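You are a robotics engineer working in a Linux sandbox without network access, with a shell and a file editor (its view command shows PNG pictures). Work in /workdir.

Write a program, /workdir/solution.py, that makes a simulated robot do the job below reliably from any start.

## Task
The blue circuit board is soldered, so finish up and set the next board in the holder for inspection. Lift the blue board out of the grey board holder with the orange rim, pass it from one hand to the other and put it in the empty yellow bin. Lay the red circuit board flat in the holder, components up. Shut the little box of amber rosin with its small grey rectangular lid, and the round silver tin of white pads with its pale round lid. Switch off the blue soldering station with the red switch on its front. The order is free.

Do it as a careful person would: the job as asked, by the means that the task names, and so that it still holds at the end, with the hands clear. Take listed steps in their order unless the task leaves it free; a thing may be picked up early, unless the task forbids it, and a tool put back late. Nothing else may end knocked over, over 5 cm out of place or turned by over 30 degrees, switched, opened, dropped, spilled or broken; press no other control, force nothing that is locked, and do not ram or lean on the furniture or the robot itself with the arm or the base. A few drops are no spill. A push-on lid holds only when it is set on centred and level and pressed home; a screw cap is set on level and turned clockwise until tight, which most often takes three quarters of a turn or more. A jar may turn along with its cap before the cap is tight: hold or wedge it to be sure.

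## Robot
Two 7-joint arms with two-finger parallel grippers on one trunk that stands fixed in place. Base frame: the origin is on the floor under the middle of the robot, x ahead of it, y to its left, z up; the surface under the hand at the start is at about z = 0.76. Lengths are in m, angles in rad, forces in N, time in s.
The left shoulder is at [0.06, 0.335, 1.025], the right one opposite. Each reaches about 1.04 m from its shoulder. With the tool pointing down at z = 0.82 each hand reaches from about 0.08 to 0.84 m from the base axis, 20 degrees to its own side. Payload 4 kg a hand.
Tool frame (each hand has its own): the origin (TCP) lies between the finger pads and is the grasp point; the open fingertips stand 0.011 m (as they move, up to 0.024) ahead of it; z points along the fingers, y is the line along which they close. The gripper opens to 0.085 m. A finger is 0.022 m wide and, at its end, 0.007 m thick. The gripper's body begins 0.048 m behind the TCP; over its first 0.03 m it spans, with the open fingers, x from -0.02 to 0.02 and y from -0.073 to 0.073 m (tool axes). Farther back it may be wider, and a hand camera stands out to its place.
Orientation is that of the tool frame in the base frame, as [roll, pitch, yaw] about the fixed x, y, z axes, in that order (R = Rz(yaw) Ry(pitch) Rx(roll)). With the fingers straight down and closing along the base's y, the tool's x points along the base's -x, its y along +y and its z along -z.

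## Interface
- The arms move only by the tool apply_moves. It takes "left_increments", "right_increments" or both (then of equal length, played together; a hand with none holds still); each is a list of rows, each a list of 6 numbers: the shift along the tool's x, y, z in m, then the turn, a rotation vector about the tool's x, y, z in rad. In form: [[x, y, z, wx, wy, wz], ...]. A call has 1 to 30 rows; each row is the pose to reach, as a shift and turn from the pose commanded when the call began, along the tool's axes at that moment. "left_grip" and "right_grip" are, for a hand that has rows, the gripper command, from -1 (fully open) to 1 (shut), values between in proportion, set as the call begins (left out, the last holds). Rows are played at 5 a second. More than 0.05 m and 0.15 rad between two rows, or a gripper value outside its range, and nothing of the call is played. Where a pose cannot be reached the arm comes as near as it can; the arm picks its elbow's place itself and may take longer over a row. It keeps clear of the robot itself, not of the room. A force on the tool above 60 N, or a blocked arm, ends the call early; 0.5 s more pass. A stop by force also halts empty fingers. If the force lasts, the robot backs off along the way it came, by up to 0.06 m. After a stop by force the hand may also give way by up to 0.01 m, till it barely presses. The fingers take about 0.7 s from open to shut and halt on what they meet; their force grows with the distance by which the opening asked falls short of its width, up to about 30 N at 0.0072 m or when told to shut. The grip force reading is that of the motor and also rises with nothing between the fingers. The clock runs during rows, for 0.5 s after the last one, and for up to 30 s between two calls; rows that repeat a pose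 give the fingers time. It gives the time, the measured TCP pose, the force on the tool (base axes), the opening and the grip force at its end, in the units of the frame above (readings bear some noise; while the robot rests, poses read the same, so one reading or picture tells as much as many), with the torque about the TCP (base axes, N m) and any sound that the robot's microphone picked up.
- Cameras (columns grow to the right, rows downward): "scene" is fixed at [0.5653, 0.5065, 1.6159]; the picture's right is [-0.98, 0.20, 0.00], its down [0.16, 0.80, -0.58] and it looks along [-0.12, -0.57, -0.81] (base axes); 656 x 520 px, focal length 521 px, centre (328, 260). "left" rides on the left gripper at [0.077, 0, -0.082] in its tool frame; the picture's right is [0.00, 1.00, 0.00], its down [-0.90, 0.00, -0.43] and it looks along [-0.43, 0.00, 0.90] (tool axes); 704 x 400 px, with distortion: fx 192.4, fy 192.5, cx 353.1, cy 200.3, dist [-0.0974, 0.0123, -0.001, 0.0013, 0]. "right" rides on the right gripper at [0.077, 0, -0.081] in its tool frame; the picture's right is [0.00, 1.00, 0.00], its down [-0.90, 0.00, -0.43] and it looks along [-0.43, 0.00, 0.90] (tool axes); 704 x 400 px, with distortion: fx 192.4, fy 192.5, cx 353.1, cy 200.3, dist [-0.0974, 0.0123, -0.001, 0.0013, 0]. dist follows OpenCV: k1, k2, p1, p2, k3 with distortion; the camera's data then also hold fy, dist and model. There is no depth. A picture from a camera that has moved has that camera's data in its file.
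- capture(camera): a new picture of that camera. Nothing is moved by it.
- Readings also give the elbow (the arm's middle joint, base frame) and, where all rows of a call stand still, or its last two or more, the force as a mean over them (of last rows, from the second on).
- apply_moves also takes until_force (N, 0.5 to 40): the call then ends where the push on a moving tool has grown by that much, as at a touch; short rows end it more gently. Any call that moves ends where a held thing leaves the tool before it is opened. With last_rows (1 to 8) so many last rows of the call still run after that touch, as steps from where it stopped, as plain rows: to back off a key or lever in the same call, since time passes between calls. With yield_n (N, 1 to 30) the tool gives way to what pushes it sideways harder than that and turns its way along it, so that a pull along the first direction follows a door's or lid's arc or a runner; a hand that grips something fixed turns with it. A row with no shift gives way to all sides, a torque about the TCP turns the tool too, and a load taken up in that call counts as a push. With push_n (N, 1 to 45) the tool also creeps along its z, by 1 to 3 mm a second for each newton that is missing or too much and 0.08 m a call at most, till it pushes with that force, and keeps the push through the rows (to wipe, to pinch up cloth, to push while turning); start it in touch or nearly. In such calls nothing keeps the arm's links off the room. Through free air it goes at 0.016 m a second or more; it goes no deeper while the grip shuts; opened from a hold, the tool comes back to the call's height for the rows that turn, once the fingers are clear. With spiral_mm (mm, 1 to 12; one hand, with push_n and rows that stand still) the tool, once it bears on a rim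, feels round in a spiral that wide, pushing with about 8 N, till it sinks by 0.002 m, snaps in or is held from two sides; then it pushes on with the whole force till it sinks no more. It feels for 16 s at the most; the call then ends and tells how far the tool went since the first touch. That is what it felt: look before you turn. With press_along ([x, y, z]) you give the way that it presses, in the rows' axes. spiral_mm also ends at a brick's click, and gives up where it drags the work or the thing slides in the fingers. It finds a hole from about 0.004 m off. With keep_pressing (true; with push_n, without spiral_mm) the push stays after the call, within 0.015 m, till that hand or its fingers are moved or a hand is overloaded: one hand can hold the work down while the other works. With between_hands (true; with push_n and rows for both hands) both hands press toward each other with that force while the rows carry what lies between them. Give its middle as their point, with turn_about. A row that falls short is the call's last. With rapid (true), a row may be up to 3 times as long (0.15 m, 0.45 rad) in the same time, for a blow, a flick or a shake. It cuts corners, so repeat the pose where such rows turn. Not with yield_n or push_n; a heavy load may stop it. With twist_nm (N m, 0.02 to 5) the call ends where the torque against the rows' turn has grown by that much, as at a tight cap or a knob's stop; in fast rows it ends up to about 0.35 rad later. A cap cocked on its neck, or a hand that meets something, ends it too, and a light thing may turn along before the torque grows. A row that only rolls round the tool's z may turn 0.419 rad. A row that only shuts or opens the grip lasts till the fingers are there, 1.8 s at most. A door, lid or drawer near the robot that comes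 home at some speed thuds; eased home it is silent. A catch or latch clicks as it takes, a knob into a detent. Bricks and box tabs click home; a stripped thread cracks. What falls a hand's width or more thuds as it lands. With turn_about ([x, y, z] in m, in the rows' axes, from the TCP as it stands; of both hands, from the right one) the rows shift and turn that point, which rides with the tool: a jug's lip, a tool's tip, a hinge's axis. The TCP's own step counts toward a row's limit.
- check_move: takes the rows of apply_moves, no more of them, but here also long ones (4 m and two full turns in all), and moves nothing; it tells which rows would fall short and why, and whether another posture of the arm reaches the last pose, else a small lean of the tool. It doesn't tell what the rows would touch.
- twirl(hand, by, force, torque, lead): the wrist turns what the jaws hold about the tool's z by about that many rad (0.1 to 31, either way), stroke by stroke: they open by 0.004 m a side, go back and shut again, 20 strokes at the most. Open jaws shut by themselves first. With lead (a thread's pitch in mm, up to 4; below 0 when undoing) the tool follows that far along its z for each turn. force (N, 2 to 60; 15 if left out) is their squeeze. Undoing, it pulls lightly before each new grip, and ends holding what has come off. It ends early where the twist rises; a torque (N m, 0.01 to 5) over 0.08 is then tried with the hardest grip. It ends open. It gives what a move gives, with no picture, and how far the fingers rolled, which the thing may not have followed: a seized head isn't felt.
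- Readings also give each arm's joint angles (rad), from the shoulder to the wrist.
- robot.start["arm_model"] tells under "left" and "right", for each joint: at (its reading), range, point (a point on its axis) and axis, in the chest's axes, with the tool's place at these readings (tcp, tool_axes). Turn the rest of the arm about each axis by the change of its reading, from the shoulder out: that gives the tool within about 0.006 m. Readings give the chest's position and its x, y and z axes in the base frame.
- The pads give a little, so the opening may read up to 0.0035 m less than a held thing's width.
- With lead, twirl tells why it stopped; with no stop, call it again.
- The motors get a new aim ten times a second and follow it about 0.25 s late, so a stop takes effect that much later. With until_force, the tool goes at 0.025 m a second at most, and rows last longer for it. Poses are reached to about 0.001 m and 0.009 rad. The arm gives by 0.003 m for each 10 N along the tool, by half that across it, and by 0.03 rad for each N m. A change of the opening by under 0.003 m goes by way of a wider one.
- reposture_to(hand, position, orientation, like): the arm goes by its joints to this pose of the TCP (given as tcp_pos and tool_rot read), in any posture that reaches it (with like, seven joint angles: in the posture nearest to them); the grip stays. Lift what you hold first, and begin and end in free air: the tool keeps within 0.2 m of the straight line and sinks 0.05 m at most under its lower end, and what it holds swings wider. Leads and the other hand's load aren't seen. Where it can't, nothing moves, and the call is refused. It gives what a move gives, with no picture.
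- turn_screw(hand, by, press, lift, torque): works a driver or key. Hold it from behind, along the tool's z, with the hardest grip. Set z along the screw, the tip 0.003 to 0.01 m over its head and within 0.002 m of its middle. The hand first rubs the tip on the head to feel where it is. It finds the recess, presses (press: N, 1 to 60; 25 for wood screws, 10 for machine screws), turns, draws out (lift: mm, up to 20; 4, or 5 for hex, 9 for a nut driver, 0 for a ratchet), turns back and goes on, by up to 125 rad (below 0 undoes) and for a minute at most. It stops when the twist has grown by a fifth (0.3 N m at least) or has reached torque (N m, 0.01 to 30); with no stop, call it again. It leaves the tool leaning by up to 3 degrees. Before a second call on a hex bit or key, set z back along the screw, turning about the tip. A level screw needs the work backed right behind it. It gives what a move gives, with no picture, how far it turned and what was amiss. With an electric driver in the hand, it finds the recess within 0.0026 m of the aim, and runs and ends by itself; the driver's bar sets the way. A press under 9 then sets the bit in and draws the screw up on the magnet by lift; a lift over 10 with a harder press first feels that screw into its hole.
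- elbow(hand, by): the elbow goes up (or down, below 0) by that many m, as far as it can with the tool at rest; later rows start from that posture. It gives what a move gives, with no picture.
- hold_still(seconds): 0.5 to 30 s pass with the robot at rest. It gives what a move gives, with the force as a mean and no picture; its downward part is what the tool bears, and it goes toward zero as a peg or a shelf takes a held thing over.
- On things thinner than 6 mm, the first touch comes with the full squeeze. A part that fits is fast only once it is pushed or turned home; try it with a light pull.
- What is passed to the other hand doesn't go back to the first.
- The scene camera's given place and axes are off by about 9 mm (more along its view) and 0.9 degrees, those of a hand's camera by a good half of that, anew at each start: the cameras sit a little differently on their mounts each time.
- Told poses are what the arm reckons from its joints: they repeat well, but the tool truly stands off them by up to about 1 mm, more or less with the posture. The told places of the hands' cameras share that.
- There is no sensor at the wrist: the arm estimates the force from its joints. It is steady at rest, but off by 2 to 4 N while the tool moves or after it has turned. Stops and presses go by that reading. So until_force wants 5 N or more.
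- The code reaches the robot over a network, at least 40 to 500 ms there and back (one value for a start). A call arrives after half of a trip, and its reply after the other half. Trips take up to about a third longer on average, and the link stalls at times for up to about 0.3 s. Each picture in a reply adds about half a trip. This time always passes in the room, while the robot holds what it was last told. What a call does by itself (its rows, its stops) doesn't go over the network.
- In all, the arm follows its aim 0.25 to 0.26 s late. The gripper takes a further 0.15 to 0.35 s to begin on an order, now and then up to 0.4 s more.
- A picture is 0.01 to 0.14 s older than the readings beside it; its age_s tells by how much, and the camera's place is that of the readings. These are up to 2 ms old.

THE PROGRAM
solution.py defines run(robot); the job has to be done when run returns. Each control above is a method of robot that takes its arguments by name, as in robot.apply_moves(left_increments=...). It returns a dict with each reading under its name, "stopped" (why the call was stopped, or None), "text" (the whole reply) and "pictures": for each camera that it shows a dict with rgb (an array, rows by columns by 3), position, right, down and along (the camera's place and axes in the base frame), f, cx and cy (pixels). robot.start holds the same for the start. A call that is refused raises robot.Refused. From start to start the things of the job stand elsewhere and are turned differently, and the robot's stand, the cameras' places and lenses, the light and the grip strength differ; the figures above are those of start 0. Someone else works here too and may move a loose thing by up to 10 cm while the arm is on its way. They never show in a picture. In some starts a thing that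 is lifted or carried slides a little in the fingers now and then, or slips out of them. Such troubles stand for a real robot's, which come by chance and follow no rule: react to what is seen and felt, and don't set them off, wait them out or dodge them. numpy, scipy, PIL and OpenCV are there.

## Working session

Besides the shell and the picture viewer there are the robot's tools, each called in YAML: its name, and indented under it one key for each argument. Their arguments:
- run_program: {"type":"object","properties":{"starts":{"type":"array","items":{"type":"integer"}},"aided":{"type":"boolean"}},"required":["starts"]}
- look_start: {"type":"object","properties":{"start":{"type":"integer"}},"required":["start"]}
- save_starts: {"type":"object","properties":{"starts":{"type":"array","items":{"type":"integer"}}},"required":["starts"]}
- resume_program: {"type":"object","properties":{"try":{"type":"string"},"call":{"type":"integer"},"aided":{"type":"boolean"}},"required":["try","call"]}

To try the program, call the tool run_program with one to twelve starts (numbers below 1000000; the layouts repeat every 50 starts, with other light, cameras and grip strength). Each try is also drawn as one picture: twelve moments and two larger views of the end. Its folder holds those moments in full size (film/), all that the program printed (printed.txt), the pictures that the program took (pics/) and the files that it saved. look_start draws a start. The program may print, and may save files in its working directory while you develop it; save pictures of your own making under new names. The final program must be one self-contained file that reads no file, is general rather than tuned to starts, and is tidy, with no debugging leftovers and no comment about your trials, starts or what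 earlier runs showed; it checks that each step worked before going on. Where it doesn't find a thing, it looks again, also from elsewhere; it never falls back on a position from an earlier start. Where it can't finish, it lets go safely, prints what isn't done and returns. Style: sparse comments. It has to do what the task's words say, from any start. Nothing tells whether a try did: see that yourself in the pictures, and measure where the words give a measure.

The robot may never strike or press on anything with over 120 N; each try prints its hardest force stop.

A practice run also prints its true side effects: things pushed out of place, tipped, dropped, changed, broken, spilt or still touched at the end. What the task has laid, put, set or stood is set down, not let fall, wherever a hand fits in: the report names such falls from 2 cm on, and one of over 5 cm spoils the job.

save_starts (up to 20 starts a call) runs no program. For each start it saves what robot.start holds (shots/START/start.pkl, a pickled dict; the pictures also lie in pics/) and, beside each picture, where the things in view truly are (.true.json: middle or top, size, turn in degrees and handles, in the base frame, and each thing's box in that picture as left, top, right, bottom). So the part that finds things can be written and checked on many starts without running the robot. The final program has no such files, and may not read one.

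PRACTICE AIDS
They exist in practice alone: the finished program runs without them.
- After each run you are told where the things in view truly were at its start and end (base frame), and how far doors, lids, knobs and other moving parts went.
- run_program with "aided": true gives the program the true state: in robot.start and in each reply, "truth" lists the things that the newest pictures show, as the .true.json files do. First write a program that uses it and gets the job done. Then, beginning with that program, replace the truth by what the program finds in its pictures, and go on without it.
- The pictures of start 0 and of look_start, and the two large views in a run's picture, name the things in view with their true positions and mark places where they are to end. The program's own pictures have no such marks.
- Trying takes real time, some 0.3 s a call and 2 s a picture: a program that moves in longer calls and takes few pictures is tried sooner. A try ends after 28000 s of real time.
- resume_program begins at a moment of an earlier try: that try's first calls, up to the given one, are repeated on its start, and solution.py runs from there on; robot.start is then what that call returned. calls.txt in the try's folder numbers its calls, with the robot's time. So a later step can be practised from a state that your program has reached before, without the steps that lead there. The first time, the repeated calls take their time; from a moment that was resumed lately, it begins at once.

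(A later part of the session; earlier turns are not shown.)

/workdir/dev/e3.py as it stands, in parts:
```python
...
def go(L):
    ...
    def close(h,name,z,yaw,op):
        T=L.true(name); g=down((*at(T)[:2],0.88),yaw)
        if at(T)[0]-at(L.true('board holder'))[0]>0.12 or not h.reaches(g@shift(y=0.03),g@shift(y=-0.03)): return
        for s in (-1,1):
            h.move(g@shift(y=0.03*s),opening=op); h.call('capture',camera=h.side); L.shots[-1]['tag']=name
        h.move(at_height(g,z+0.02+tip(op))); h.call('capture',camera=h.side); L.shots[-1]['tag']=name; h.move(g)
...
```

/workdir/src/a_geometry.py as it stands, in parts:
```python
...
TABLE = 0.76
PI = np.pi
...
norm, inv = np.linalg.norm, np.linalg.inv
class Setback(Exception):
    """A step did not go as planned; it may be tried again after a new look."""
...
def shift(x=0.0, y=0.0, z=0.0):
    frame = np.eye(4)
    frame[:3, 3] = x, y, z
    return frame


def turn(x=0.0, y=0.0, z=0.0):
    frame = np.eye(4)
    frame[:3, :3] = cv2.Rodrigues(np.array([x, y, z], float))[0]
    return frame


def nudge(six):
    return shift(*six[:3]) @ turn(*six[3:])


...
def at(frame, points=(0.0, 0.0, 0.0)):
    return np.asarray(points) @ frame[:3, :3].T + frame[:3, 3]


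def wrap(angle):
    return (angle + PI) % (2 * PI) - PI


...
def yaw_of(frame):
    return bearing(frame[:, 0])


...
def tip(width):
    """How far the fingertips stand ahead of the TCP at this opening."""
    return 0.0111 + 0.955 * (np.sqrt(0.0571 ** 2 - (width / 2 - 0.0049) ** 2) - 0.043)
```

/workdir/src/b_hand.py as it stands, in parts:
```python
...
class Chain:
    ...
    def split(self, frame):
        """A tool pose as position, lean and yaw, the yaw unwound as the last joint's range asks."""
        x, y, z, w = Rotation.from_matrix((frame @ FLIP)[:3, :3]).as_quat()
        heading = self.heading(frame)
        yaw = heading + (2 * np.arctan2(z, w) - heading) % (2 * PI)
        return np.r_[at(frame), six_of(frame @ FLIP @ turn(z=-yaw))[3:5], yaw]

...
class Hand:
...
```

```bash
cd /workdir; grep -l Traceback runs/009*/log.txt; cat > src/c_camera.py <<'E'
# ---------------------------------------------------------------- cameras

def finger_points(width, side):
    """Outline of one finger in the tool frame: its pad, then its linkage."""
    levels = [(0.011, 0.007, tip(width)), (0.011, 0.013, tip(width) - 0.02),
              (0.0135, 0.027, tip(width) - 0.045), (0.02, 0.063 - 0.38 * width, -0.05), (0.02, 0.063 - 0.38 * width, -0.07)]
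    return np.array([[(x, side * (width / 2 + y), z) for x in (-half, half) for y in (0, thick)]
                     for half, thick, z in levels])


class View:
    """One picture of a hand's camera."""

    def __init__(self, hand, picture):
        self.hand, self.tool = hand, hand.pose
        self.told = shift(*picture["position"])
        self.told[:3, :3] = Rotation.from_matrix(np.array([picture[k] for k in ("right", "down", "along")]).T).as_matrix()
        self.lens = np.array([[picture["f"], 0, picture["cx"]], [0, picture["fy"], picture["cy"]], [0, 0, 1]])
        self.distortion = np.array(picture["dist"], float)
        rgb = np.asarray(picture["rgb"], np.float32)
        cast = np.median((rgb / (rgb.mean(2, keepdims=True) + 1e-3))[:240:4, ::4], (0, 1))
        self.rgb = rgb / np.clip(cast, 0.8, 1.2)
        self.open = np.zeros(rgb.shape[:2], np.float32)
        self.open[3:-50, 3:-3] = 1
        for side in (-1, 1):
            levels = finger_points(hand.width, side)
            for pair in zip(levels, levels[1:]):
                self.hide(at(self.tool, np.vstack(pair)))

    @property
    def frame(self):
        return self.told @ nudge(self.hand.mount)

    def hide(self, points):
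        hull = cv2.convexHull(np.round(self.project(points)).astype(np.int32))
        cv2.fillConvexPoly(self.open, hull, 0)
        cv2.polylines(self.open, [hull], True, 0, 5)

    def project(self, points):
        x, y, z = np.moveaxis(at(inv(self.frame), points), -1, 0)
        ahead = np.hypot(x, y) < 3 * z
        x, y = x / np.where(ahead, z, 1), y / np.where(ahead, z, 1)
        k1, k2, p1, p2, k3 = self.distortion
        r = x * x + y * y
        gain = 1 + r * (k1 + r * (k2 + r * k3))
        bent = np.stack([x * gain + 2 * p1 * x * y + p2 * (r + 2 * x * x),
                         y * gain + 2 * p2 * x * y + p1 * (r + 2 * y * y)], -1)
        return np.where(ahead[..., None], bent * np.diag(self.lens)[:2] + self.lens[:2, 2], -99.0)

    def rays(self, pixels):
        """Unit rays in the camera's frame."""
        flat = cv2.undistortPointsIter(np.array(pixels, float).reshape(-1, 1, 2), self.lens, self.distortion,
                                       None, None, (3, 60, 1e-9)).reshape(-1, 2)
        rays = np.c_[flat, np.ones(len(flat))]
        return rays / norm(rays, axis=1, keepdims=True)


def sample(image, pixels):
    return cv2.remap(image, pixels.astype(np.float32), None, cv2.INTER_LINEAR)


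def grid(middle, half, cell, z):
    steps = np.arange(-round(half / cell), round(half / cell) + 1) * cell
    return np.stack(np.broadcast_arrays(middle[0] + steps[:, None], middle[1] + steps, z), -1)


def calibrate(views):
    """How the camera truly sits on its mount, from bench features seen in several views."""
    sift, features, pairs = cv2.SIFT_create(contrastThreshold=0.02), [], []
    for view in views:
        eye = view.frame
        cell = (eye[2, 3] - TABLE) / 250
        points = grid(at(eye, (0, 0, 200 * cell)), 350 * cell, cell, TABLE + 0.005)
        pixels = view.project(points)
        top = np.clip(sample(view.rgb.mean(2), pixels), 0, 255).astype(np.uint8)
        keys, codes = sift.detectAndCompute(top, sample(cv2.erode(view.open, np.ones((25, 25))), pixels).astype(np.uint8))
        if len(keys) > 10:
            places = points[0, 0] + np.array([(key.pt[1] - 0.25, key.pt[0] - 0.25, 0) for key in keys]) * cell
            features.append((view.told, places, view.rays(view.project(places)), codes))
    for index, (eye, places, rays, codes) in enumerate(features):
        for eye2, places2, rays2, codes2 in features[:index]:
            same = np.array([(a.queryIdx, a.trainIdx) for a, b in cv2.BFMatcher().knnMatch(codes, codes2, k=2)
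                             if a.distance < 0.7 * b.distance and norm(places[a.queryIdx] - places2[a.trainIdx]) < 0.03])
            if len(same) > 5 and norm(at(eye) - at(eye2)) > 0.03:
                pairs.append((eye, rays[same[:, 0]], eye2, rays2[same[:, 1]]))

    def misses(mount):
        out = [mount[:3] * 60, mount[3:] * 30]
        for eye, rays, eye2, rays2 in pairs:
            eye, eye2 = eye @ nudge(mount), eye2 @ nudge(mount)
            a, b, base = rays @ eye[:3, :3].T, rays2 @ eye2[:3, :3].T, at(eye2) - at(eye)
            out.append(200 * np.cross(a, b) @ base / np.hypot(norm(np.cross(base, a), axis=1), norm(np.cross(base, b), axis=1)))
        return np.concatenate(out)

    rough = least_squares(misses, np.zeros(6), loss="soft_l1", x_scale=0.01)
    fine = least_squares(misses, rough.x, loss="cauchy", f_scale=0.3, x_scale=0.01)
    if (abs(fine.fun) < 0.6).sum() < 100:
        raise Setback("the camera's mount could not be measured")
    return fine.x


E
cat > dev/off.py <<'E'
import pickle,glob,os,sys,time
for f in sorted(glob.glob('/workdir/src/[a-z]_*.py')): exec(compile(open(f).read(),f,'exec'),globals())
def load(run,cal=True):
    S=pickle.load(open(run+'/shots.pkl','rb')); H={}
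    mf=run+'/mount.pkl'; M=pickle.load(open(mf,'rb')) if os.path.exists(mf) else {}
    for c in('left','right'):
        h=Hand.__new__(Hand); h.side=c; h.mount=M.get(c,np.zeros(6)); H[c]=h
    def mk():
        V=[]
        for s in S:
            if s['cam']=='scene': continue
            h=H[s['cam']]; h.readings=s['state']; v=View(h,{**s,'rgb':cv2.imdecode(s['rgb'],1)}); v.s=s; v.cam=s['cam']; v.who=s['who']; v.n=s['n']; V.append(v)
        return V
    V=mk()
    if not M and cal:
        for c in H: H[c].mount=M[c]=calibrate([v for v in V if v.cam==c and 'survey' in v.who][:8])
        pickle.dump(M,open(mf,'wb')); V=mk()
    return V
def tframe(t): return shift(t['centre'][0],t['centre'][1],t['foot_top_z'][0])@turn(z=np.radians(t.get('yaw') or 0))
def show(ims,cols,name='a',sc=1):
    ims=[np.clip(i,0,255).astype(np.uint8) for i in ims]; ims=[cv2.cvtColor(i,cv2.COLOR_GRAY2RGB) if i.ndim==2 else i for i in ims]
    if sc!=1: ims=[cv2.resize(i,None,fx=sc,fy=sc,interpolation=cv2.INTER_CUBIC if sc>1 else cv2.INTER_AREA) for i in ims]
    h=max(i.shape[0] for i in ims)+2;w=max(i.shape[1] for i in ims)+2
    W=np.zeros((h*((len(ims)+cols-1)//cols),w*cols,3),np.uint8)
    for k,i in enumerate(ims): W[h*(k//cols):h*(k//cols)+i.shape[0],w*(k%cols):w*(k%cols)+i.shape[1]]=i
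    cv2.imwrite(f'/workdir/v/{name}.png',W[...,::-1])
E
cat > dev/t1.py <<'E'
exec(open('dev/off.py').read())
ims=[]
for r in sorted(glob.glob('runs/009*')):
    t=time.time(); V=load(r); print(r,round(time.time()-t,1),[(c,(m*1000).round(1).tolist()) for c,m in pickle.load(open(r+'/mount.pkl','rb')).items()])
    P=grid((0.6,0.05),0.6,0.0015,0.764)[130:670]
    A=0;W=1e-9
    for v in V:
        if 'survey' in v.who:
            px=v.project(P); d=P-at(v.frame); w=sample(v.open,px)*(abs(d[...,2])/norm(d,axis=-1)**3)**1.5; A=A+sample(v.rgb,px)*w[...,None]; W=W+w
    ims.append(A/W[...,None])
show(ims[:2]+ims[6:8],2)
E
python3 dev/t1.py
```

```text
runs/009_start107 6.7 [('left', [-3.8, -0.6, -0.6, -0.3, 5.8, -4.0]), ('right', [-2.8, 2.0, -8.8, -1.9, -6.3, -11.6])]
runs/009_start13 6.1 [('left', [-1.3, -3.9, -10.0, 7.8, -5.0, 0.2]), ('right', [-1.1, 3.5, 13.4, 0.4, 1.3, 3.9])]
runs/009_start170 5.0 [('left', [-0.7, 3.3, -1.8, 1.5, -1.3, -0.4]), ('right', [1.0, 0.9, -6.3, -7.7, -1.7, 3.4])]
runs/009_start33 6.0 [('left', [2.8, -2.0, -1.8, -0.1, -4.6, -4.3]), ('right', [8.6, 0.9, 0.6, -0.9, 0.1, 3.3])]
runs/009_start5 4.8 [('left', [-0.3, 0.5, 4.9, -12.3, 7.1, -6.8]), ('right', [-3.3, 2.7, 2.2, 1.4, 1.6, 6.0])]
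runs/009_start52 5.5 [('left', [2.7, -0.3, 3.0, -1.1, 2.7, 4.0]), ('right', [0.4, 1.3, -6.4, -3.1, 5.5, 8.3])]
runs/009_start67 5.3 [('left', [2.2, 2.9, -10.7, 10.3, -0.6, -0.5]), ('right', [0.8, 4.5, -2.0, 3.7, 8.4, -1.0])]
runs/009_start9 5.6 [('left', [3.6, 2.8, 25.1, -2.9, 6.6, 3.8]), ('right', [1.1, 5.2, -4.2, -1.3, 0.3, -1.3])]
```

View /workdir/v/a.png

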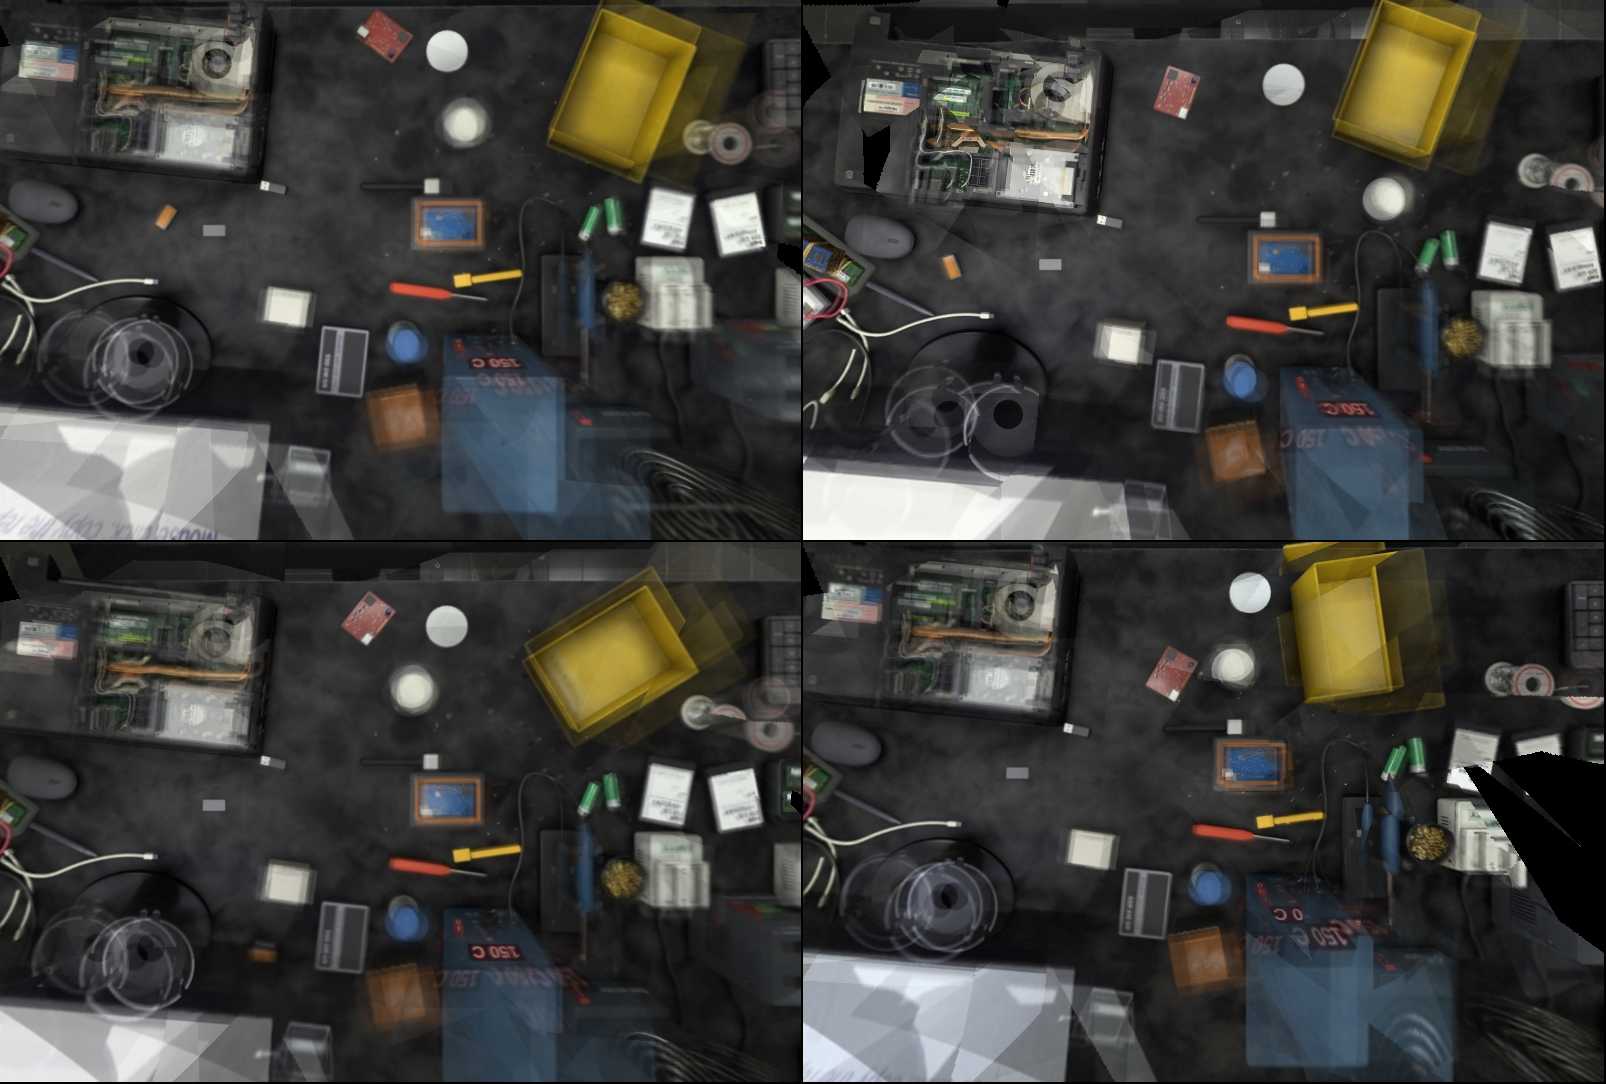

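```bash
cd /workdir && python3 - <<'E'
import re
s=open('src/c_camera.py').read()
old=s[s.index("        self.open = np.zeros(rgb.shape"):s.index("    def hide(")]
new='''        self.take_mount()

    def take_mount(self):
        self.frame = self.told @ nudge(self.hand.mount)
        self.open = np.zeros(self.rgb.shape[:2], np.float32)
        self.open[3:-50, 3:-3] = 1
        for side in (-1, 1):
            levels = finger_points(self.width, side)
            for pair in zip(levels, levels[1:]):
                self.hide(at(self.tool, np.vstack(pair)))

'''
s=s.replace(old,new).replace("self.hand, self.tool = hand, hand.pose","self.hand, self.tool, self.width = hand, hand.pose, hand.width")
open('src/c_camera.py','w').write(s)
E
cat > dev/t2.py <<'E'
exec(open('dev/off.py').read())
ims=[]
for r in ['runs/009_start52','runs/009_start107','runs/009_start33']:
    V=load(r)
    for name,z,half,(a,b) in (('rosin box',0.013,0.025,(.017,.0085)),('rosin box lid',0.004,0.025,(.017,.0085)),('alcohol pad tin',0.023,0.045,(.03,.03))):
        vs=[v for v in V if v.s.get('tag')==name]
        for v in vs[1:]:
            T=tframe(v.s['truth'][name]); P=at(T,grid((0,0),half,half/120,z)); im=cv2.remap(v.rgb,v.project(P).astype(np.float32),None,cv2.INTER_CUBIC)
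            for s in(-1,1):
                im[int(120+s*a/half*120),::8]=(0,255,0); im[::8,int(120+s*b/half*120)]=(0,255,0)
            ims.append(im)
show(ims,6)
ims=[]
for r in ['runs/009_start52','runs/009_start107','runs/009_start9']:
    V=load(r)
    for c in('left','right'):
        v=[v for v in V if v.cam==c][5]; im=v.rgb.copy(); im[cv2.Canny((v.open*255).astype(np.uint8),50,100)>0]=(0,255,0); ims.append(im)
show(ims,2,'b')
E
python3 dev/t2.py
```

```text
(no output)
```

View /workdir/v/a.png

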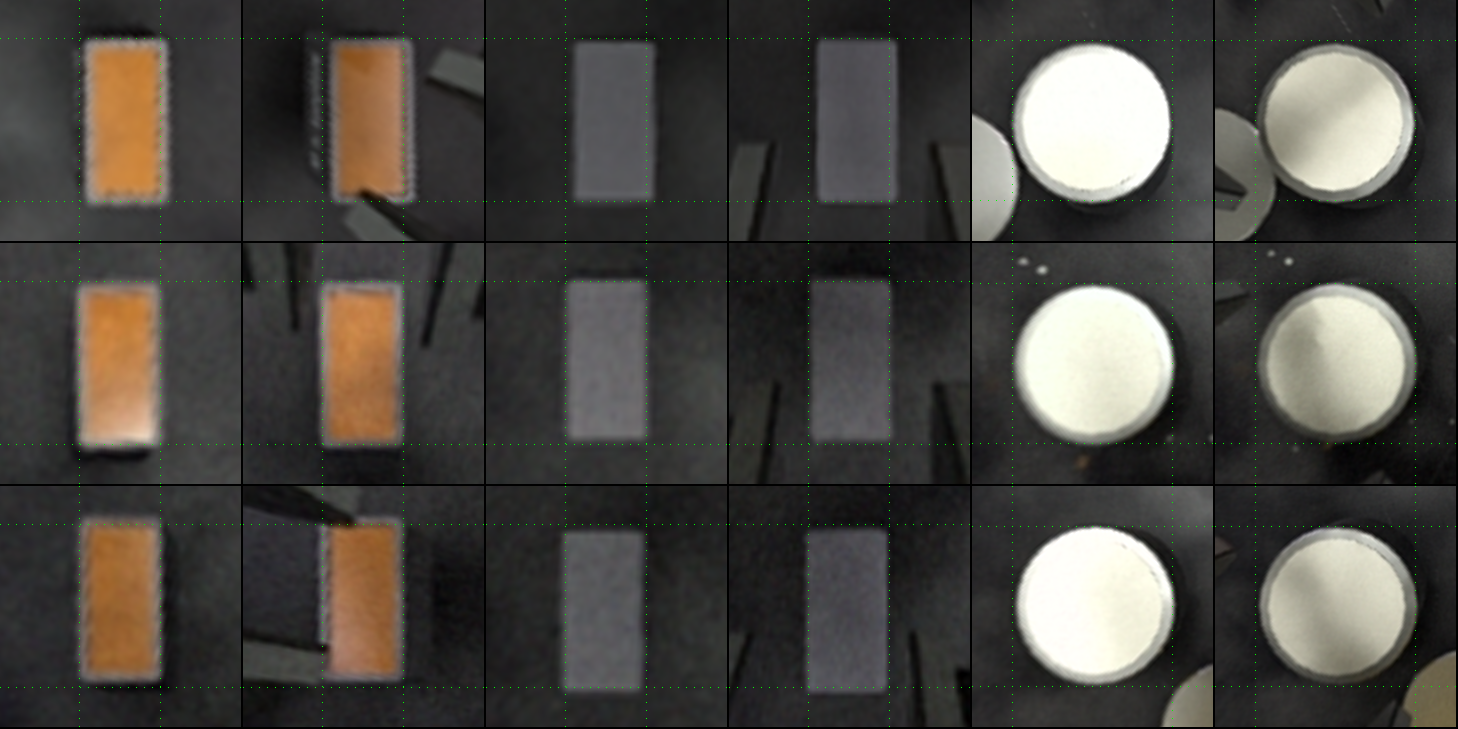

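View /workdir/v/b.png

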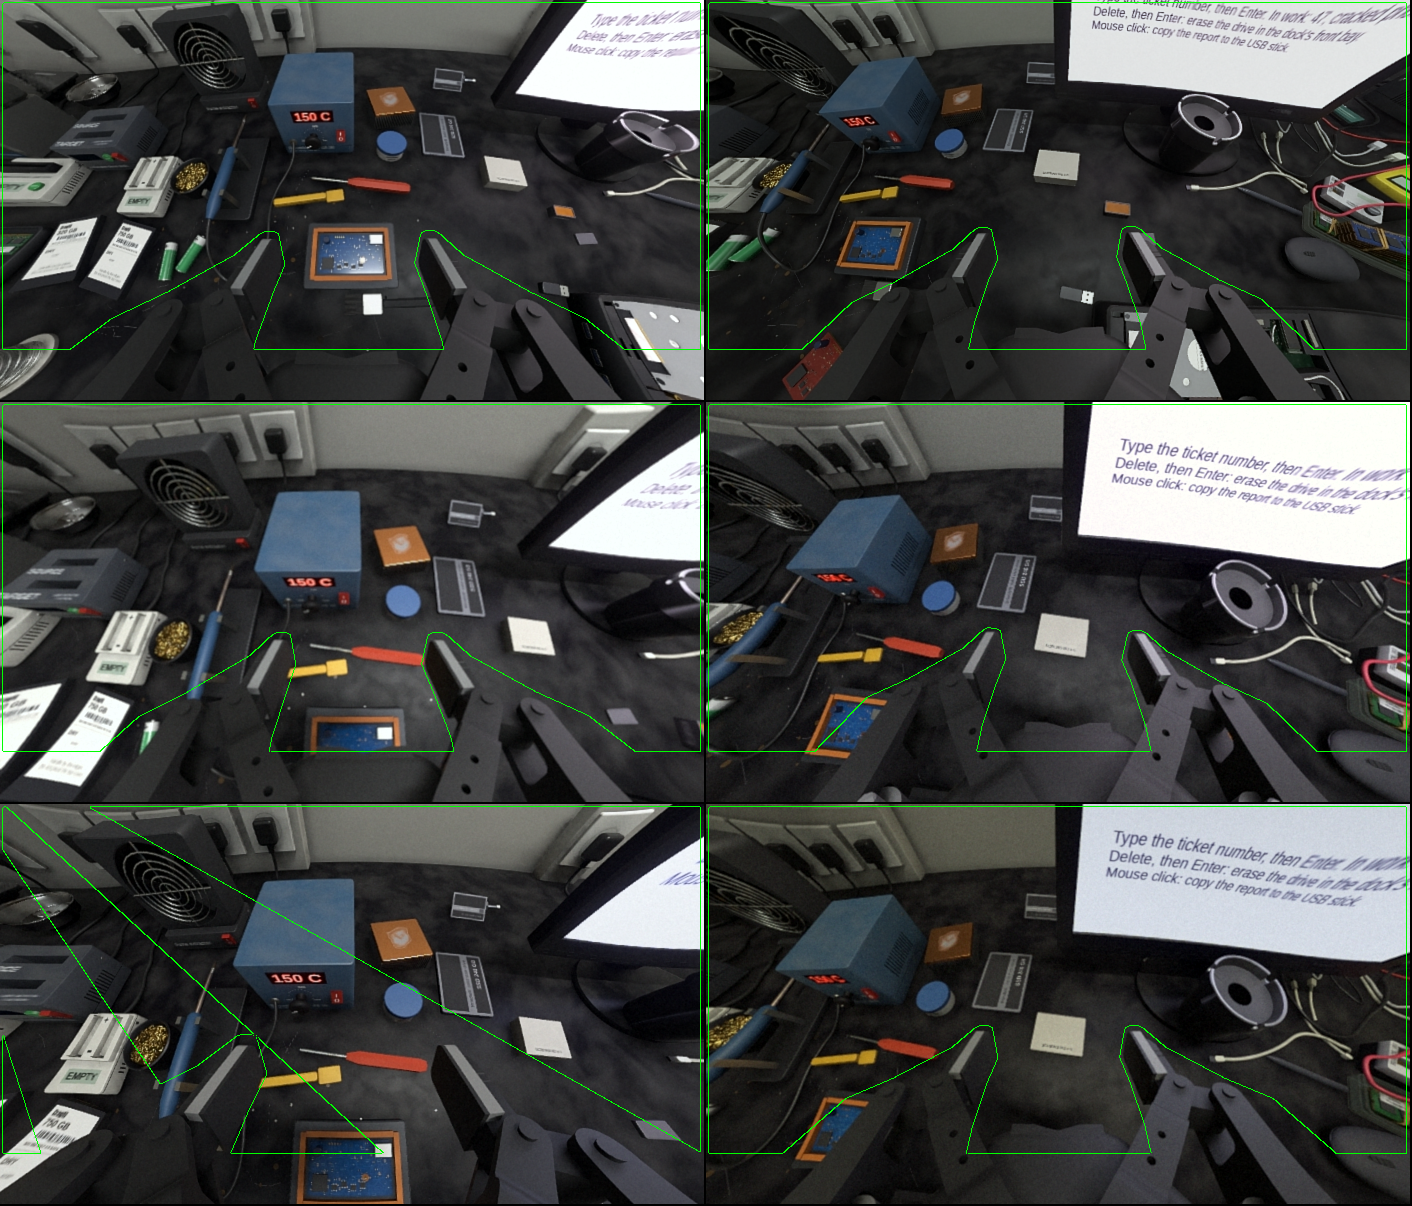

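```bash
cd /workdir && python3 - <<'E'
s=open('src/c_camera.py').read()
s=s.replace('''        ahead = np.hypot(x, y) < 3 * z
        x, y = x / np.where(ahead, z, 1), y / np.where(ahead, z, 1)
''','''        z = np.maximum(z, np.hypot(x, y) / 3.2 + 1e-9)
        x, y = x / z, y / z
''').replace("return np.where(ahead[..., None], bent * np.diag(self.lens)[:2] + self.lens[:2, 2], -99.0)","return bent * np.diag(self.lens)[:2] + self.lens[:2, 2]")
s=s.replace('''        self.open[3:-50, 3:-3] = 1
''','''        self.open[3:int(self.project(at(self.tool, (0.02, 0, -0.048)))[1]), 3:-3] = 1
''')
s=s.replace('''def grid(middle, half, cell, z):
    steps = np.arange(-round(half / cell), round(half / cell) + 1) * cell
    return np.stack(np.broadcast_arrays(middle[0] + steps[:, None], middle[1] + steps, z), -1)
''','''def grid(plane, half, cell):
    x, y = (np.arange(-round(h / cell), round(h / cell) + 1) * cell for h in np.broadcast_to(half, 2))
    return at(plane, np.stack(np.broadcast_arrays(x[:, None], y, 0.0), -1))


def fuse(views, points, feature):
    """A feature of the colours at these points, as a mean in which near and square-on views count most."""
    total, weights = 0, 1e-9
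    for view in views:
        pixels = view.project(points)
        weight = sample(view.open, pixels) * view.detail(points) ** 1.5
        total, weights = total + feature(sample(view.rgb, pixels)) * weight, weights + weight
    return (total / weights).astype(np.float32)
''').replace('''        points = grid(at(eye, (0, 0, 200 * cell)), 350 * cell, cell, TABLE + 0.005)''','''        points = grid(shift(*at(eye, (0, 0, 200 * cell))[:2], TABLE + 0.005), 350 * cell, cell)''')
s=s.replace('''    def rays(self''','''    def detail(self, points):
        sight = points - at(self.frame)
        return (abs(sight[..., 2]) + 0.01) / norm(sight, axis=-1) ** 3

    def rays(self''')
open('src/c_camera.py','w').write(s)
E
cat > src/d_things.py <<'E'
# ---------------------------------------------------------------- things

class Thing:
    """A rectangle or disc of one colour, `top` above the thing's underside.

    hue is (degrees, spread), or None for what is merely paler than the bench. Where the sides
    have that colour too, it reaches down to the height `skirt`.
    """

    def __init__(self, name, size, top, hue=None, skirt=None, body=None):
        self.name, self.top, self.hue = name, top, hue
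        self.round = np.isscalar(size)
        self.half = np.broadcast_to(size, 2) / 2
        self.skirt = top if skirt is None else skirt
        self.body = np.array(body or (*2 * self.half, top))

    def outline(self, count):
        """Points on the edge and their outward normals."""
        if self.round:
            angles = np.arange(count) * 2 * PI / count
            normals = np.c_[np.cos(angles), np.sin(angles), np.zeros(count)]
            return normals * self.half[0], normals
        along = np.tile(np.linspace(-0.8, 0.8, count // 4), 4)[:, None]
        normals = np.repeat([(1.0, 0, 0), (0, 1, 0), (-1, 0, 0), (0, -1, 0)], count // 4, axis=0)
        return (normals + along * normals[:, [1, 0, 2]]) * (*self.half, 0), normals

    def strength(self, rgb):
        if self.hue is None:
            return rgb.min(-1)
        hue, saturation, value = cv2.split(cv2.cvtColor(rgb, cv2.COLOR_RGB2HSV))
        off = abs((hue - self.hue[0] + 180) % 360 - 180)
        return np.clip(2.5 - 2 * off / self.hue[1], 0, 1) * saturation * value

    def likeness(self, rgb):
        if self.hue is None:
            return 2.5 * np.log(self.strength(rgb) + 8)
        return np.clip((self.strength(rgb) / (rgb.max(-1) + 15) - 0.12) / 0.25, 0, 1)

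    def distance(self, pose, points):
        local = at(inv(pose), points)
        flat = norm(local[..., :2], axis=-1, keepdims=True) if self.round else abs(local[..., :2])
        beyond = np.concatenate([flat - self.body[:flat.shape[-1]] / 2, local[..., 2:] - self.body[2]], -1)
        return norm(np.maximum(beyond, 0), axis=-1) + np.minimum(beyond.max(-1), 0)


BLUE = Thing("blue board", (0.076, 0.046), 0.0016, (212, 22))
RED = Thing("red board", (0.069, 0.052), 0.0016, (358, 18))
HOLDER = Thing("board holder", (0.092, 0.062), 0.020, (27, 12), skirt=0.014, body=(0.11, 0.08, 0.02))
BIN = Thing("yellow bin", (0.18, 0.125), 0.06, (49, 13), skirt=0.0)
TIN = Thing("tin", 0.0588, 0.023)
TIN_LID = Thing("tin lid", 0.063, 0.003)
ROSIN = Thing("rosin box", (0.0315, 0.0145), 0.0125, (28, 18), body=(0.034, 0.017, 0.013))
ROSIN_LID = Thing("rosin lid", (0.034, 0.017), 0.004)
STATION = Thing("soldering station", (0.12, 0.10), 0.09, (208, 22), skirt=0.0)
SWITCH = Thing("red switch", (0.018, 0.012), 0.004, (0, 20))


def scan(views, thing, plane, half, count=5):
    """The likeliest poses of the thing on a plane, by how well its outline shows."""
    cell = max(0.0015, thing.half[0] / 20)
    picture = fuse(views, grid(plane @ shift(z=thing.top), half + thing.half[0] * 1.5, cell), thing.likeness)
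    picture = cv2.GaussianBlur(picture, (0, 0), 0.7)
    points, normals = thing.outline(24)
    pad = int(norm(thing.half) / cell) + 3
    padded = np.pad(picture, pad, mode="edge")

    def seen_at(offsets):
        return [padded[i:i + picture.shape[0], j:j + picture.shape[1]]
                for i, j in np.round(offsets[:, :2] / cell).astype(int) + pad]

    best, yaws = np.full(picture.shape, -9.0), np.zeros(picture.shape)
    for yaw in [0.0] if thing.round else np.arange(0, PI, 1.75 * cell / thing.half[0]):
        inner, outer = (seen_at(at(turn(z=yaw), points + side * 1.5 * cell * normals)) for side in (-1, 1))
        steps = [np.minimum(a - b, 1) for a, b in zip(inner, outer)]
        sides = np.array([sum(steps[k:k + 3]) / 3 for k in range(0, 24, 3)])
        score = 0.7 * sides.mean(0) + 0.3 * sides.min(0) + 0.002 * (sum(inner) - sum(outer))
        yaws[score > best] = yaw
        best = np.maximum(best, score)
    peaks = np.argwhere((best == ndimage.maximum_filter(best, 11)) & (best > 0.2))
    peaks = sorted(peaks, key=lambda peak: -best[tuple(peak)])[:count]
    return [plane @ shift(*(peak - np.array(picture.shape) // 2) * cell) @ turn(z=yaws[tuple(peak)]) for peak in peaks]


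def find_edges(view, thing, pose, span):
    """Outline points in view, where their edge lies in the picture, its normal, and whether there is one."""
    points, normals = thing.outline(64)
    facing = ((at(inv(pose) @ view.frame) - points) * normals).sum(1) > 0
    points[:, 2] = np.where(facing, thing.skirt, thing.top)
    pixels = view.project(at(pose, points))
    along = view.project(at(pose, points + 1e-4 * np.cross((0, 0, 1), normals))) - pixels
    along /= norm(along, axis=1, keepdims=True) + 1e-12
    outward = along[:, ::-1] * (-1, 1)
    offsets = np.arange(-span - 2, span + 2.1, 0.25)
    line = pixels[:, None] + offsets[:, None] * outward[:, None]
    profile = thing.strength(sum(sample(view.rgb, line + k * along[:, None]) for k in (-1, 0, 1)) / 3)
    fall = profile[:, :-8] - profile[:, 8:]
    contrast = (fall / (profile[:, :-8] + profile[:, 8:] + 25))[:, 4:-4]
    window = contrast.argmax(1)[:, None] + np.arange(9)
    weights = np.take_along_axis(np.maximum(fall, 1e-3), window, 1) ** 2
    found = (weights * offsets[window + 4]).sum(1) / weights.sum(1)
    shown = sample(view.open, pixels[None])[0] > 0.99
    return points[shown], (pixels + found[:, None] * outward)[shown], outward[shown], contrast.max(1)[shown] > 0.05


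LYING = (0.02, 0.02, 0.0003, 0.001, 0.001, 0.5)
ASKEW = (0.02, 0.02, 0.004, 0.1, 0.1, 0.5)


def fit(views, thing, guess, slack=LYING, held=False):
    """Refine a pose on the thing's edges. Returns it with the share of the outline that matches.

    A held thing's pose is in the tool frame. slack tells how far each of its six ways may give.
    """
    carriers = [view.tool if held else np.eye(4) for view in views]
    change = np.zeros(6)

    def misses(six):
        return np.concatenate([((view.project(at(carrier @ guess @ nudge(six), points)) - pixels) * normals).sum(1)
                               for view, carrier, (points, pixels, normals, _) in zip(views, carriers, edges)])

    for span in (max(3, 70 * thing.half[0]), 2.5, 1.5):
        edges = [find_edges(view, thing, carrier @ guess @ nudge(change), span) for view, carrier in zip(views, carriers)]
        real = np.concatenate([edge[3] for edge in edges])
        change = least_squares(lambda six: np.r_[np.arctan(misses(six)[real] * 2 / span) * span / 2, six / slack],
                               change, x_scale=0.01, max_nfev=12).x
    matching = real & (abs(misses(change)) < max(0.9, 25 * thing.half[0]))
    return guess @ nudge(change), matching.sum() / max(len(matching), 32)


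def best_views(views, pose, count=3):
    def worth(view):
        return view.detail(at(pose)) * sample(view.open, view.project(at(pose))[None, None])[0, 0]
    return sorted(views, key=worth)[-count:]


E
cat > dev/t3.py <<'E'
exec(open('dev/off.py').read())
N={BLUE:'blue power board',RED:'salvaged circuit board',HOLDER:'board holder',BIN:'yellow parts bin',TIN:'alcohol pad tin',TIN_LID:'alcohol tin lid',ROSIN:'rosin box',ROSIN_LID:'rosin box lid',STATION:None}
for r in sorted(glob.glob('runs/009*'))[int(sys.argv[1])::2]:
    V=load(r); S=[v for v in V if 'survey' in v.who]; print(r)
    for th,n in N.items():
        t=time.time()
        C=scan(S,th,shift(0.6,0.02,TABLE+(0.014 if th is BLUE else 0)),np.array([0.42,0.58])); t1=time.time()-t
        T=tframe(S[-1].s['truth'][n]) if n else tframe(S[-1].s['truth']['board holder'])
        out=[]
        for c in C:
            p,q=fit(best_views(S,c),th,c); e=(at(p)-at(T))*1000
            out.append(('*%.2f e %.1f %.1f %.1f y %.1f'%(q,*e,np.degrees(wrap(4*(yaw_of(p)-yaw_of(T)))/4))) if norm(e)<10 or n is None else '%.2f'%q)
        print('  %-18s %.1fs'%(th.name,t1),' | '.join(out))
E
(python3 dev/t3.py 0 > /tmp/o0 & python3 dev/t3.py 1 > /tmp/o1; wait; cat /tmp/o0 /tmp/o1)
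```

```text
runs/009_start107
  blue board         2.7s *0.89 e 0.3 0.8 -0.1 y 0.1 | 0.46 | 0.51 | 0.65 | 0.27
  red board          3.2s *0.40 e -0.2 2.4 0.0 y 1.4 | 0.31
  board holder       1.8s *0.65 e 0.9 0.2 0.5 y -0.0 | 0.43 | 0.47 | 0.51 | 0.47
  yellow bin         0.6s *1.00 e 0.2 -0.8 0.7 y -0.2 | 0.44 | 0.45
  tin                2.3s *0.65 e 0.5 -0.6 -0.5 y -3.0 | 0.47 | 0.32 | 0.38 | 0.22
  tin lid            1.8s *0.99 e 0.6 0.4 -0.3 y -0.0 | 0.36 | 0.21 | 0.25 | 0.38
  rosin box          2.9s *0.84 e 0.1 0.6 0.2 y 0.6 | 0.48 | 0.51 | 0.35 | 0.31
  rosin lid          2.9s *1.00 e 0.0 0.4 -0.1 y -0.0 | 0.70 | 0.32 | 0.50 | 0.45
  soldering station  1.0s *0.42 e 252.7 50.0 0.0 y 0.1 | *0.54 e 216.3 55.3 -0.1 y -0.1
runs/009_start170
  blue board         2.6s *0.84 e -0.6 0.2 0.1 y 0.0 | 0.39 | 0.46 | 0.32 | 0.21
  red board          3.0s *0.49 e 0.0 2.3 0.1 y -0.0 | 0.23 | 0.38 | 0.37
  board holder       1.6s *0.50 e -1.6 -0.5 0.4 y 0.1 | 0.42 | 0.48 | 0.46 | 0.43
  yellow bin         0.5s *1.00 e -1.7 -1.4 0.3 y 0.2 | 0.36
  tin                1.7s *0.70 e -0.1 0.1 -0.0 y -12.0 | 0.47 | 0.28 | 0.26 | 0.49
  tin lid            1.8s *0.96 e 0.1 0.6 0.1 y -0.0 | 0.22 | 0.35 | 0.20 | 0.40
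  rosin box          2.8s *0.69 e 1.0 1.3 0.2 y 0.8 | 0.53 | 0.39 | 0.28 | 0.36
  rosin lid          2.7s *1.00 e 1.0 0.4 -0.1 y 0.1 | 0.38 | 0.70 | 0.54 | 0.33
  soldering station  1.0s *0.54 e 259.4 57.9 0.3 y -0.4 | *0.63 e 215.4 48.7 -0.1 y -0.4
runs/009_start5
  blue board         2.7s *0.96 e -0.4 0.9 0.1 y -0.2 | 0.45 | 0.33 | 0.31 | 0.44
  red board          2.8s *0.50 e 0.5 1.5 0.1 y 0.5 | 0.30 | 0.37
  board holder       1.7s *0.79 e -0.6 0.7 0.7 y -0.1 | 0.37 | 0.47 | 0.45 | 0.54
  yellow bin         0.5s *0.99 e -0.7 -0.5 0.5 y -0.1 | 0.45
  tin                2.0s *0.88 e 0.5 0.5 0.3 y 34.0 | 0.43 | 0.40 | 0.33 | 0.49
  tin lid            1.8s *0.80 e -0.0 0.6 -0.3 y -0.1 | 0.28 | 0.23 | 0.26 | 0.23
  rosin box          2.7s 0.45 | 0.27 | 0.40 | 0.52 | 0.34
  rosin lid          2.9s *1.00 e 0.6 -0.9 -0.3 y -0.1 | 0.48 | 0.60 | 0.56 | 0.39
  soldering station  1.0s *0.65 e 253.1 55.2 0.3 y 0.7 | *0.69 e 218.1 55.0 0.3 y -0.3
runs/009_start67
  blue board         2.4s *0.91 e 0.3 -0.5 0.0 y 0.0 | 0.43 | 0.47 | 0.33 | 0.66
  red board          2.9s *0.47 e 0.6 0.9 0.2 y 0.7 | 0.24 | 0.37
  board holder       1.6s *0.83 e -0.1 -0.9 0.6 y 0.1 | 0.43 | 0.45 | 0.48 | 0.44
  yellow bin         0.6s *1.00 e 0.1 -1.9 0.8 y 0.3 | 0.49 | 0.41
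  tin                1.7s *0.64 e 0.2 -0.7 -0.4 y -23.0 | 0.46 | 0.30 | 0.36 | 0.28
  tin lid            1.7s *0.85 e 0.4 -0.4 0.1 y -8.0 | 0.26 | 0.28 | 0.18 | 0.23
  rosin box          2.7s *0.82 e -1.0 1.0 0.1 y 0.5 | 0.50 | 0.53 | 0.34 | 0.35
  rosin lid          2.8s *1.00 e -0.8 0.2 -0.2 y 0.0 | 0.59 | 0.56 | 0.38 | 0.66
  soldering station  0.9s *0.44 e 248.2 58.2 -0.1 y 0.1 | *0.62 e 216.3 48.0 0.0 y -0.1
runs/009_start13
  blue board         2.5s *0.91 e -0.1 0.2 -0.1 y -0.1 | 0.54 | 0.46 | 0.64 | 0.34
  red board          2.8s *0.46 e 0.6 0.0 0.2 y 0.1 | 0.30 | 0.43
  board holder       1.8s *0.66 e 0.6 -0.8 0.3 y -0.2 | 0.29 | 0.51 | 0.49 | 0.47
  yellow bin         0.6s *1.00 e 1.4 -0.4 0.4 y -0.2
  tin                2.4s *0.78 e -0.2 -0.5 -0.3 y 42.0 | 0.38 | 0.26 | 0.38 | 0.53
  tin lid            1.9s *0.99 e 0.6 0.5 -0.5 y -5.6 | 0.44 | 0.22 | 0.32 | 0.29
  rosin box          2.8s *0.95 e 1.2 0.2 0.2 y -0.1 | 0.55 | 0.60 | 0.33 | 0.41
  rosin lid          2.9s *1.00 e 1.2 0.2 -0.2 y 0.1 | 0.67 | 0.44 | 0.42 | 0.45
  soldering station  1.1s *0.40 e 255.0 50.0 -0.1 y -0.6 | *0.57 e 216.3 55.0 -0.0 y -0.1
runs/009_start33
  blue board         2.7s *0.90 e -0.3 -0.2 -0.2 y 0.0 | 0.46 | 0.47 | 0.71 | 0.34
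  red board          2.8s *0.55 e 0.1 -0.2 0.3 y -0.0 | 0.23 | 0.30 | 0.40 | 0.21
  board holder       1.6s *1.00 e -0.7 -0.5 0.5 y 0.1 | 0.45 | 0.45 | 0.45 | 0.47
  yellow bin         0.4s *1.00 e 0.3 -0.5 0.4 y 0.4 | 0.35
  tin                1.8s *0.69 e 0.5 -0.1 -0.9 y 7.1 | 0.39 | 0.28 | 0.55 | 0.34
  tin lid            1.7s *0.97 e 0.2 -0.2 -0.6 y -7.6 | 0.32 | 0.32 | 0.22 | 0.23
  rosin box          2.7s *1.00 e -0.5 -1.3 0.0 y -0.2 | 0.57 | 0.43 | 0.43 | 0.64
  rosin lid          2.8s *1.00 e -0.6 -1.3 -0.0 y -0.2 | 0.48 | 0.67 | 0.32 | 0.43
  soldering station  1.1s *0.53 e 257.9 56.2 0.1 y 0.6 | *0.67 e 214.9 49.2 -0.1 y -0.0
runs/009_start52
  blue board         2.6s *0.86 e 0.2 0.5 0.1 y 0.2 | 0.44 | 0.45 | 0.29 | 0.30
  red board          2.9s *0.52 e 0.7 0.9 0.2 y 2.0 | 0.30 | 0.37
  board holder       1.7s *1.00 e -0.2 0.5 0.8 y -0.0 | 0.38 | 0.44 | 0.43 | 0.48
  yellow bin         0.5s *1.00 e 0.3 -0.6 0.4 y 0.2 | 0.56
  tin                1.8s *0.69 e 0.9 -0.4 -0.2 y 13.0 | 0.39 | 0.33 | 0.38 | 0.51
  tin lid            1.8s *0.90 e 0.5 0.2 -0.2 y 8.1 | 0.38 | 0.23 | 0.25 | 0.40
  rosin box          2.6s *0.97 e 1.7 -0.4 0.3 y 0.5 | 0.49 | 0.32 | 0.62 | 0.39
  rosin lid          2.8s *1.00 e 1.5 -0.4 -0.1 y -0.1 | 0.74 | 0.37 | 0.62 | 0.46
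  soldering station  1.1s *0.54 e 256.4 57.9 0.1 y 0.5 | *0.58 e 219.1 57.6 0.2 y 0.2
runs/009_start9
  blue board         2.4s *0.94 e -0.8 0.2 0.1 y 0.0 | 0.45 | 0.44 | 0.65 | 0.42
  red board          3.0s *0.59 e -1.0 0.3 0.3 y -0.3 | 0.28 | 0.37
  board holder       1.8s *1.00 e -0.6 0.3 0.8 y -0.1 | 0.54 | 0.49 | 0.51 | 0.47
  yellow bin         0.5s *1.00 e -0.1 0.2 0.1 y -0.1 | 0.58
  tin                2.3s *0.67 e -0.9 0.2 -0.5 y -15.0 | 0.40 | 0.34 | 0.24 | 0.35
  tin lid            1.8s *1.00 e -0.5 0.5 -0.6 y -7.7 | 0.39 | 0.36 | 0.20 | 0.29
  rosin box          2.7s 0.53 | 0.36 | 0.31 | 0.30 | 0.30
  rosin lid          2.8s *1.00 e 0.9 0.9 -0.3 y -0.0 | 0.44 | 0.70 | 0.58 | 0.45
  soldering station  1.0s *0.59 e 242.9 58.6 0.1 y 0.6 | *0.58 e 215.5 54.4 0.0 y -0.4
```

```bash
cd /workdir && cat > dev/t4.py <<'E'
exec(open('dev/off.py').read())
ims=[]
for r in ['runs/009_start13','runs/009_start33']:
    V=load(r)
    for name,th,half in (('salvaged circuit board',RED,0.05),('blue power board',BLUE,0.05),('board holder',HOLDER,0.06)):
        vs=[v for v in V if v.s.get('tag')==name] or best_views(V,tframe(V[-1].s['truth'][name]))
        v=vs[1]
        T=tframe(v.s['truth'][name]); P=grid(T@shift(z=th.top),half,half/200); im=cv2.remap(v.rgb,v.project(P).astype(np.float32),None,cv2.INTER_CUBIC); a,b=th.half
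        for s in(-1,1):
            im[int(200+s*a/half*200),::8]=(0,255,0); im[::8,int(200+s*b/half*200)]=(0,255,0)
        ims.append(im)
        if th is RED: ims.append(th.strength(np.maximum(im,0))*2)
    H=at(tframe(V[-1].s['truth']['board holder']))-(0.58,0.07,0.76)
v=[v for v in V if v.cam=='left']
for k in(4,5):
    ims.append(sample(v[k].rgb,v[k].project(grid(shift(*(H+(0.81,0.12,0.85))),0.1,0.0005))))
for k in(4,5):
    ims.append(sample(v[k].rgb,v[k].project(grid(shift(*(H+(0.745,0.12,0.81)))@turn(y=-PI/2)@turn(z=PI),0.06,0.0003))))
show(ims,4)
E
python3 dev/t4.py
```

```text
(no output)
```

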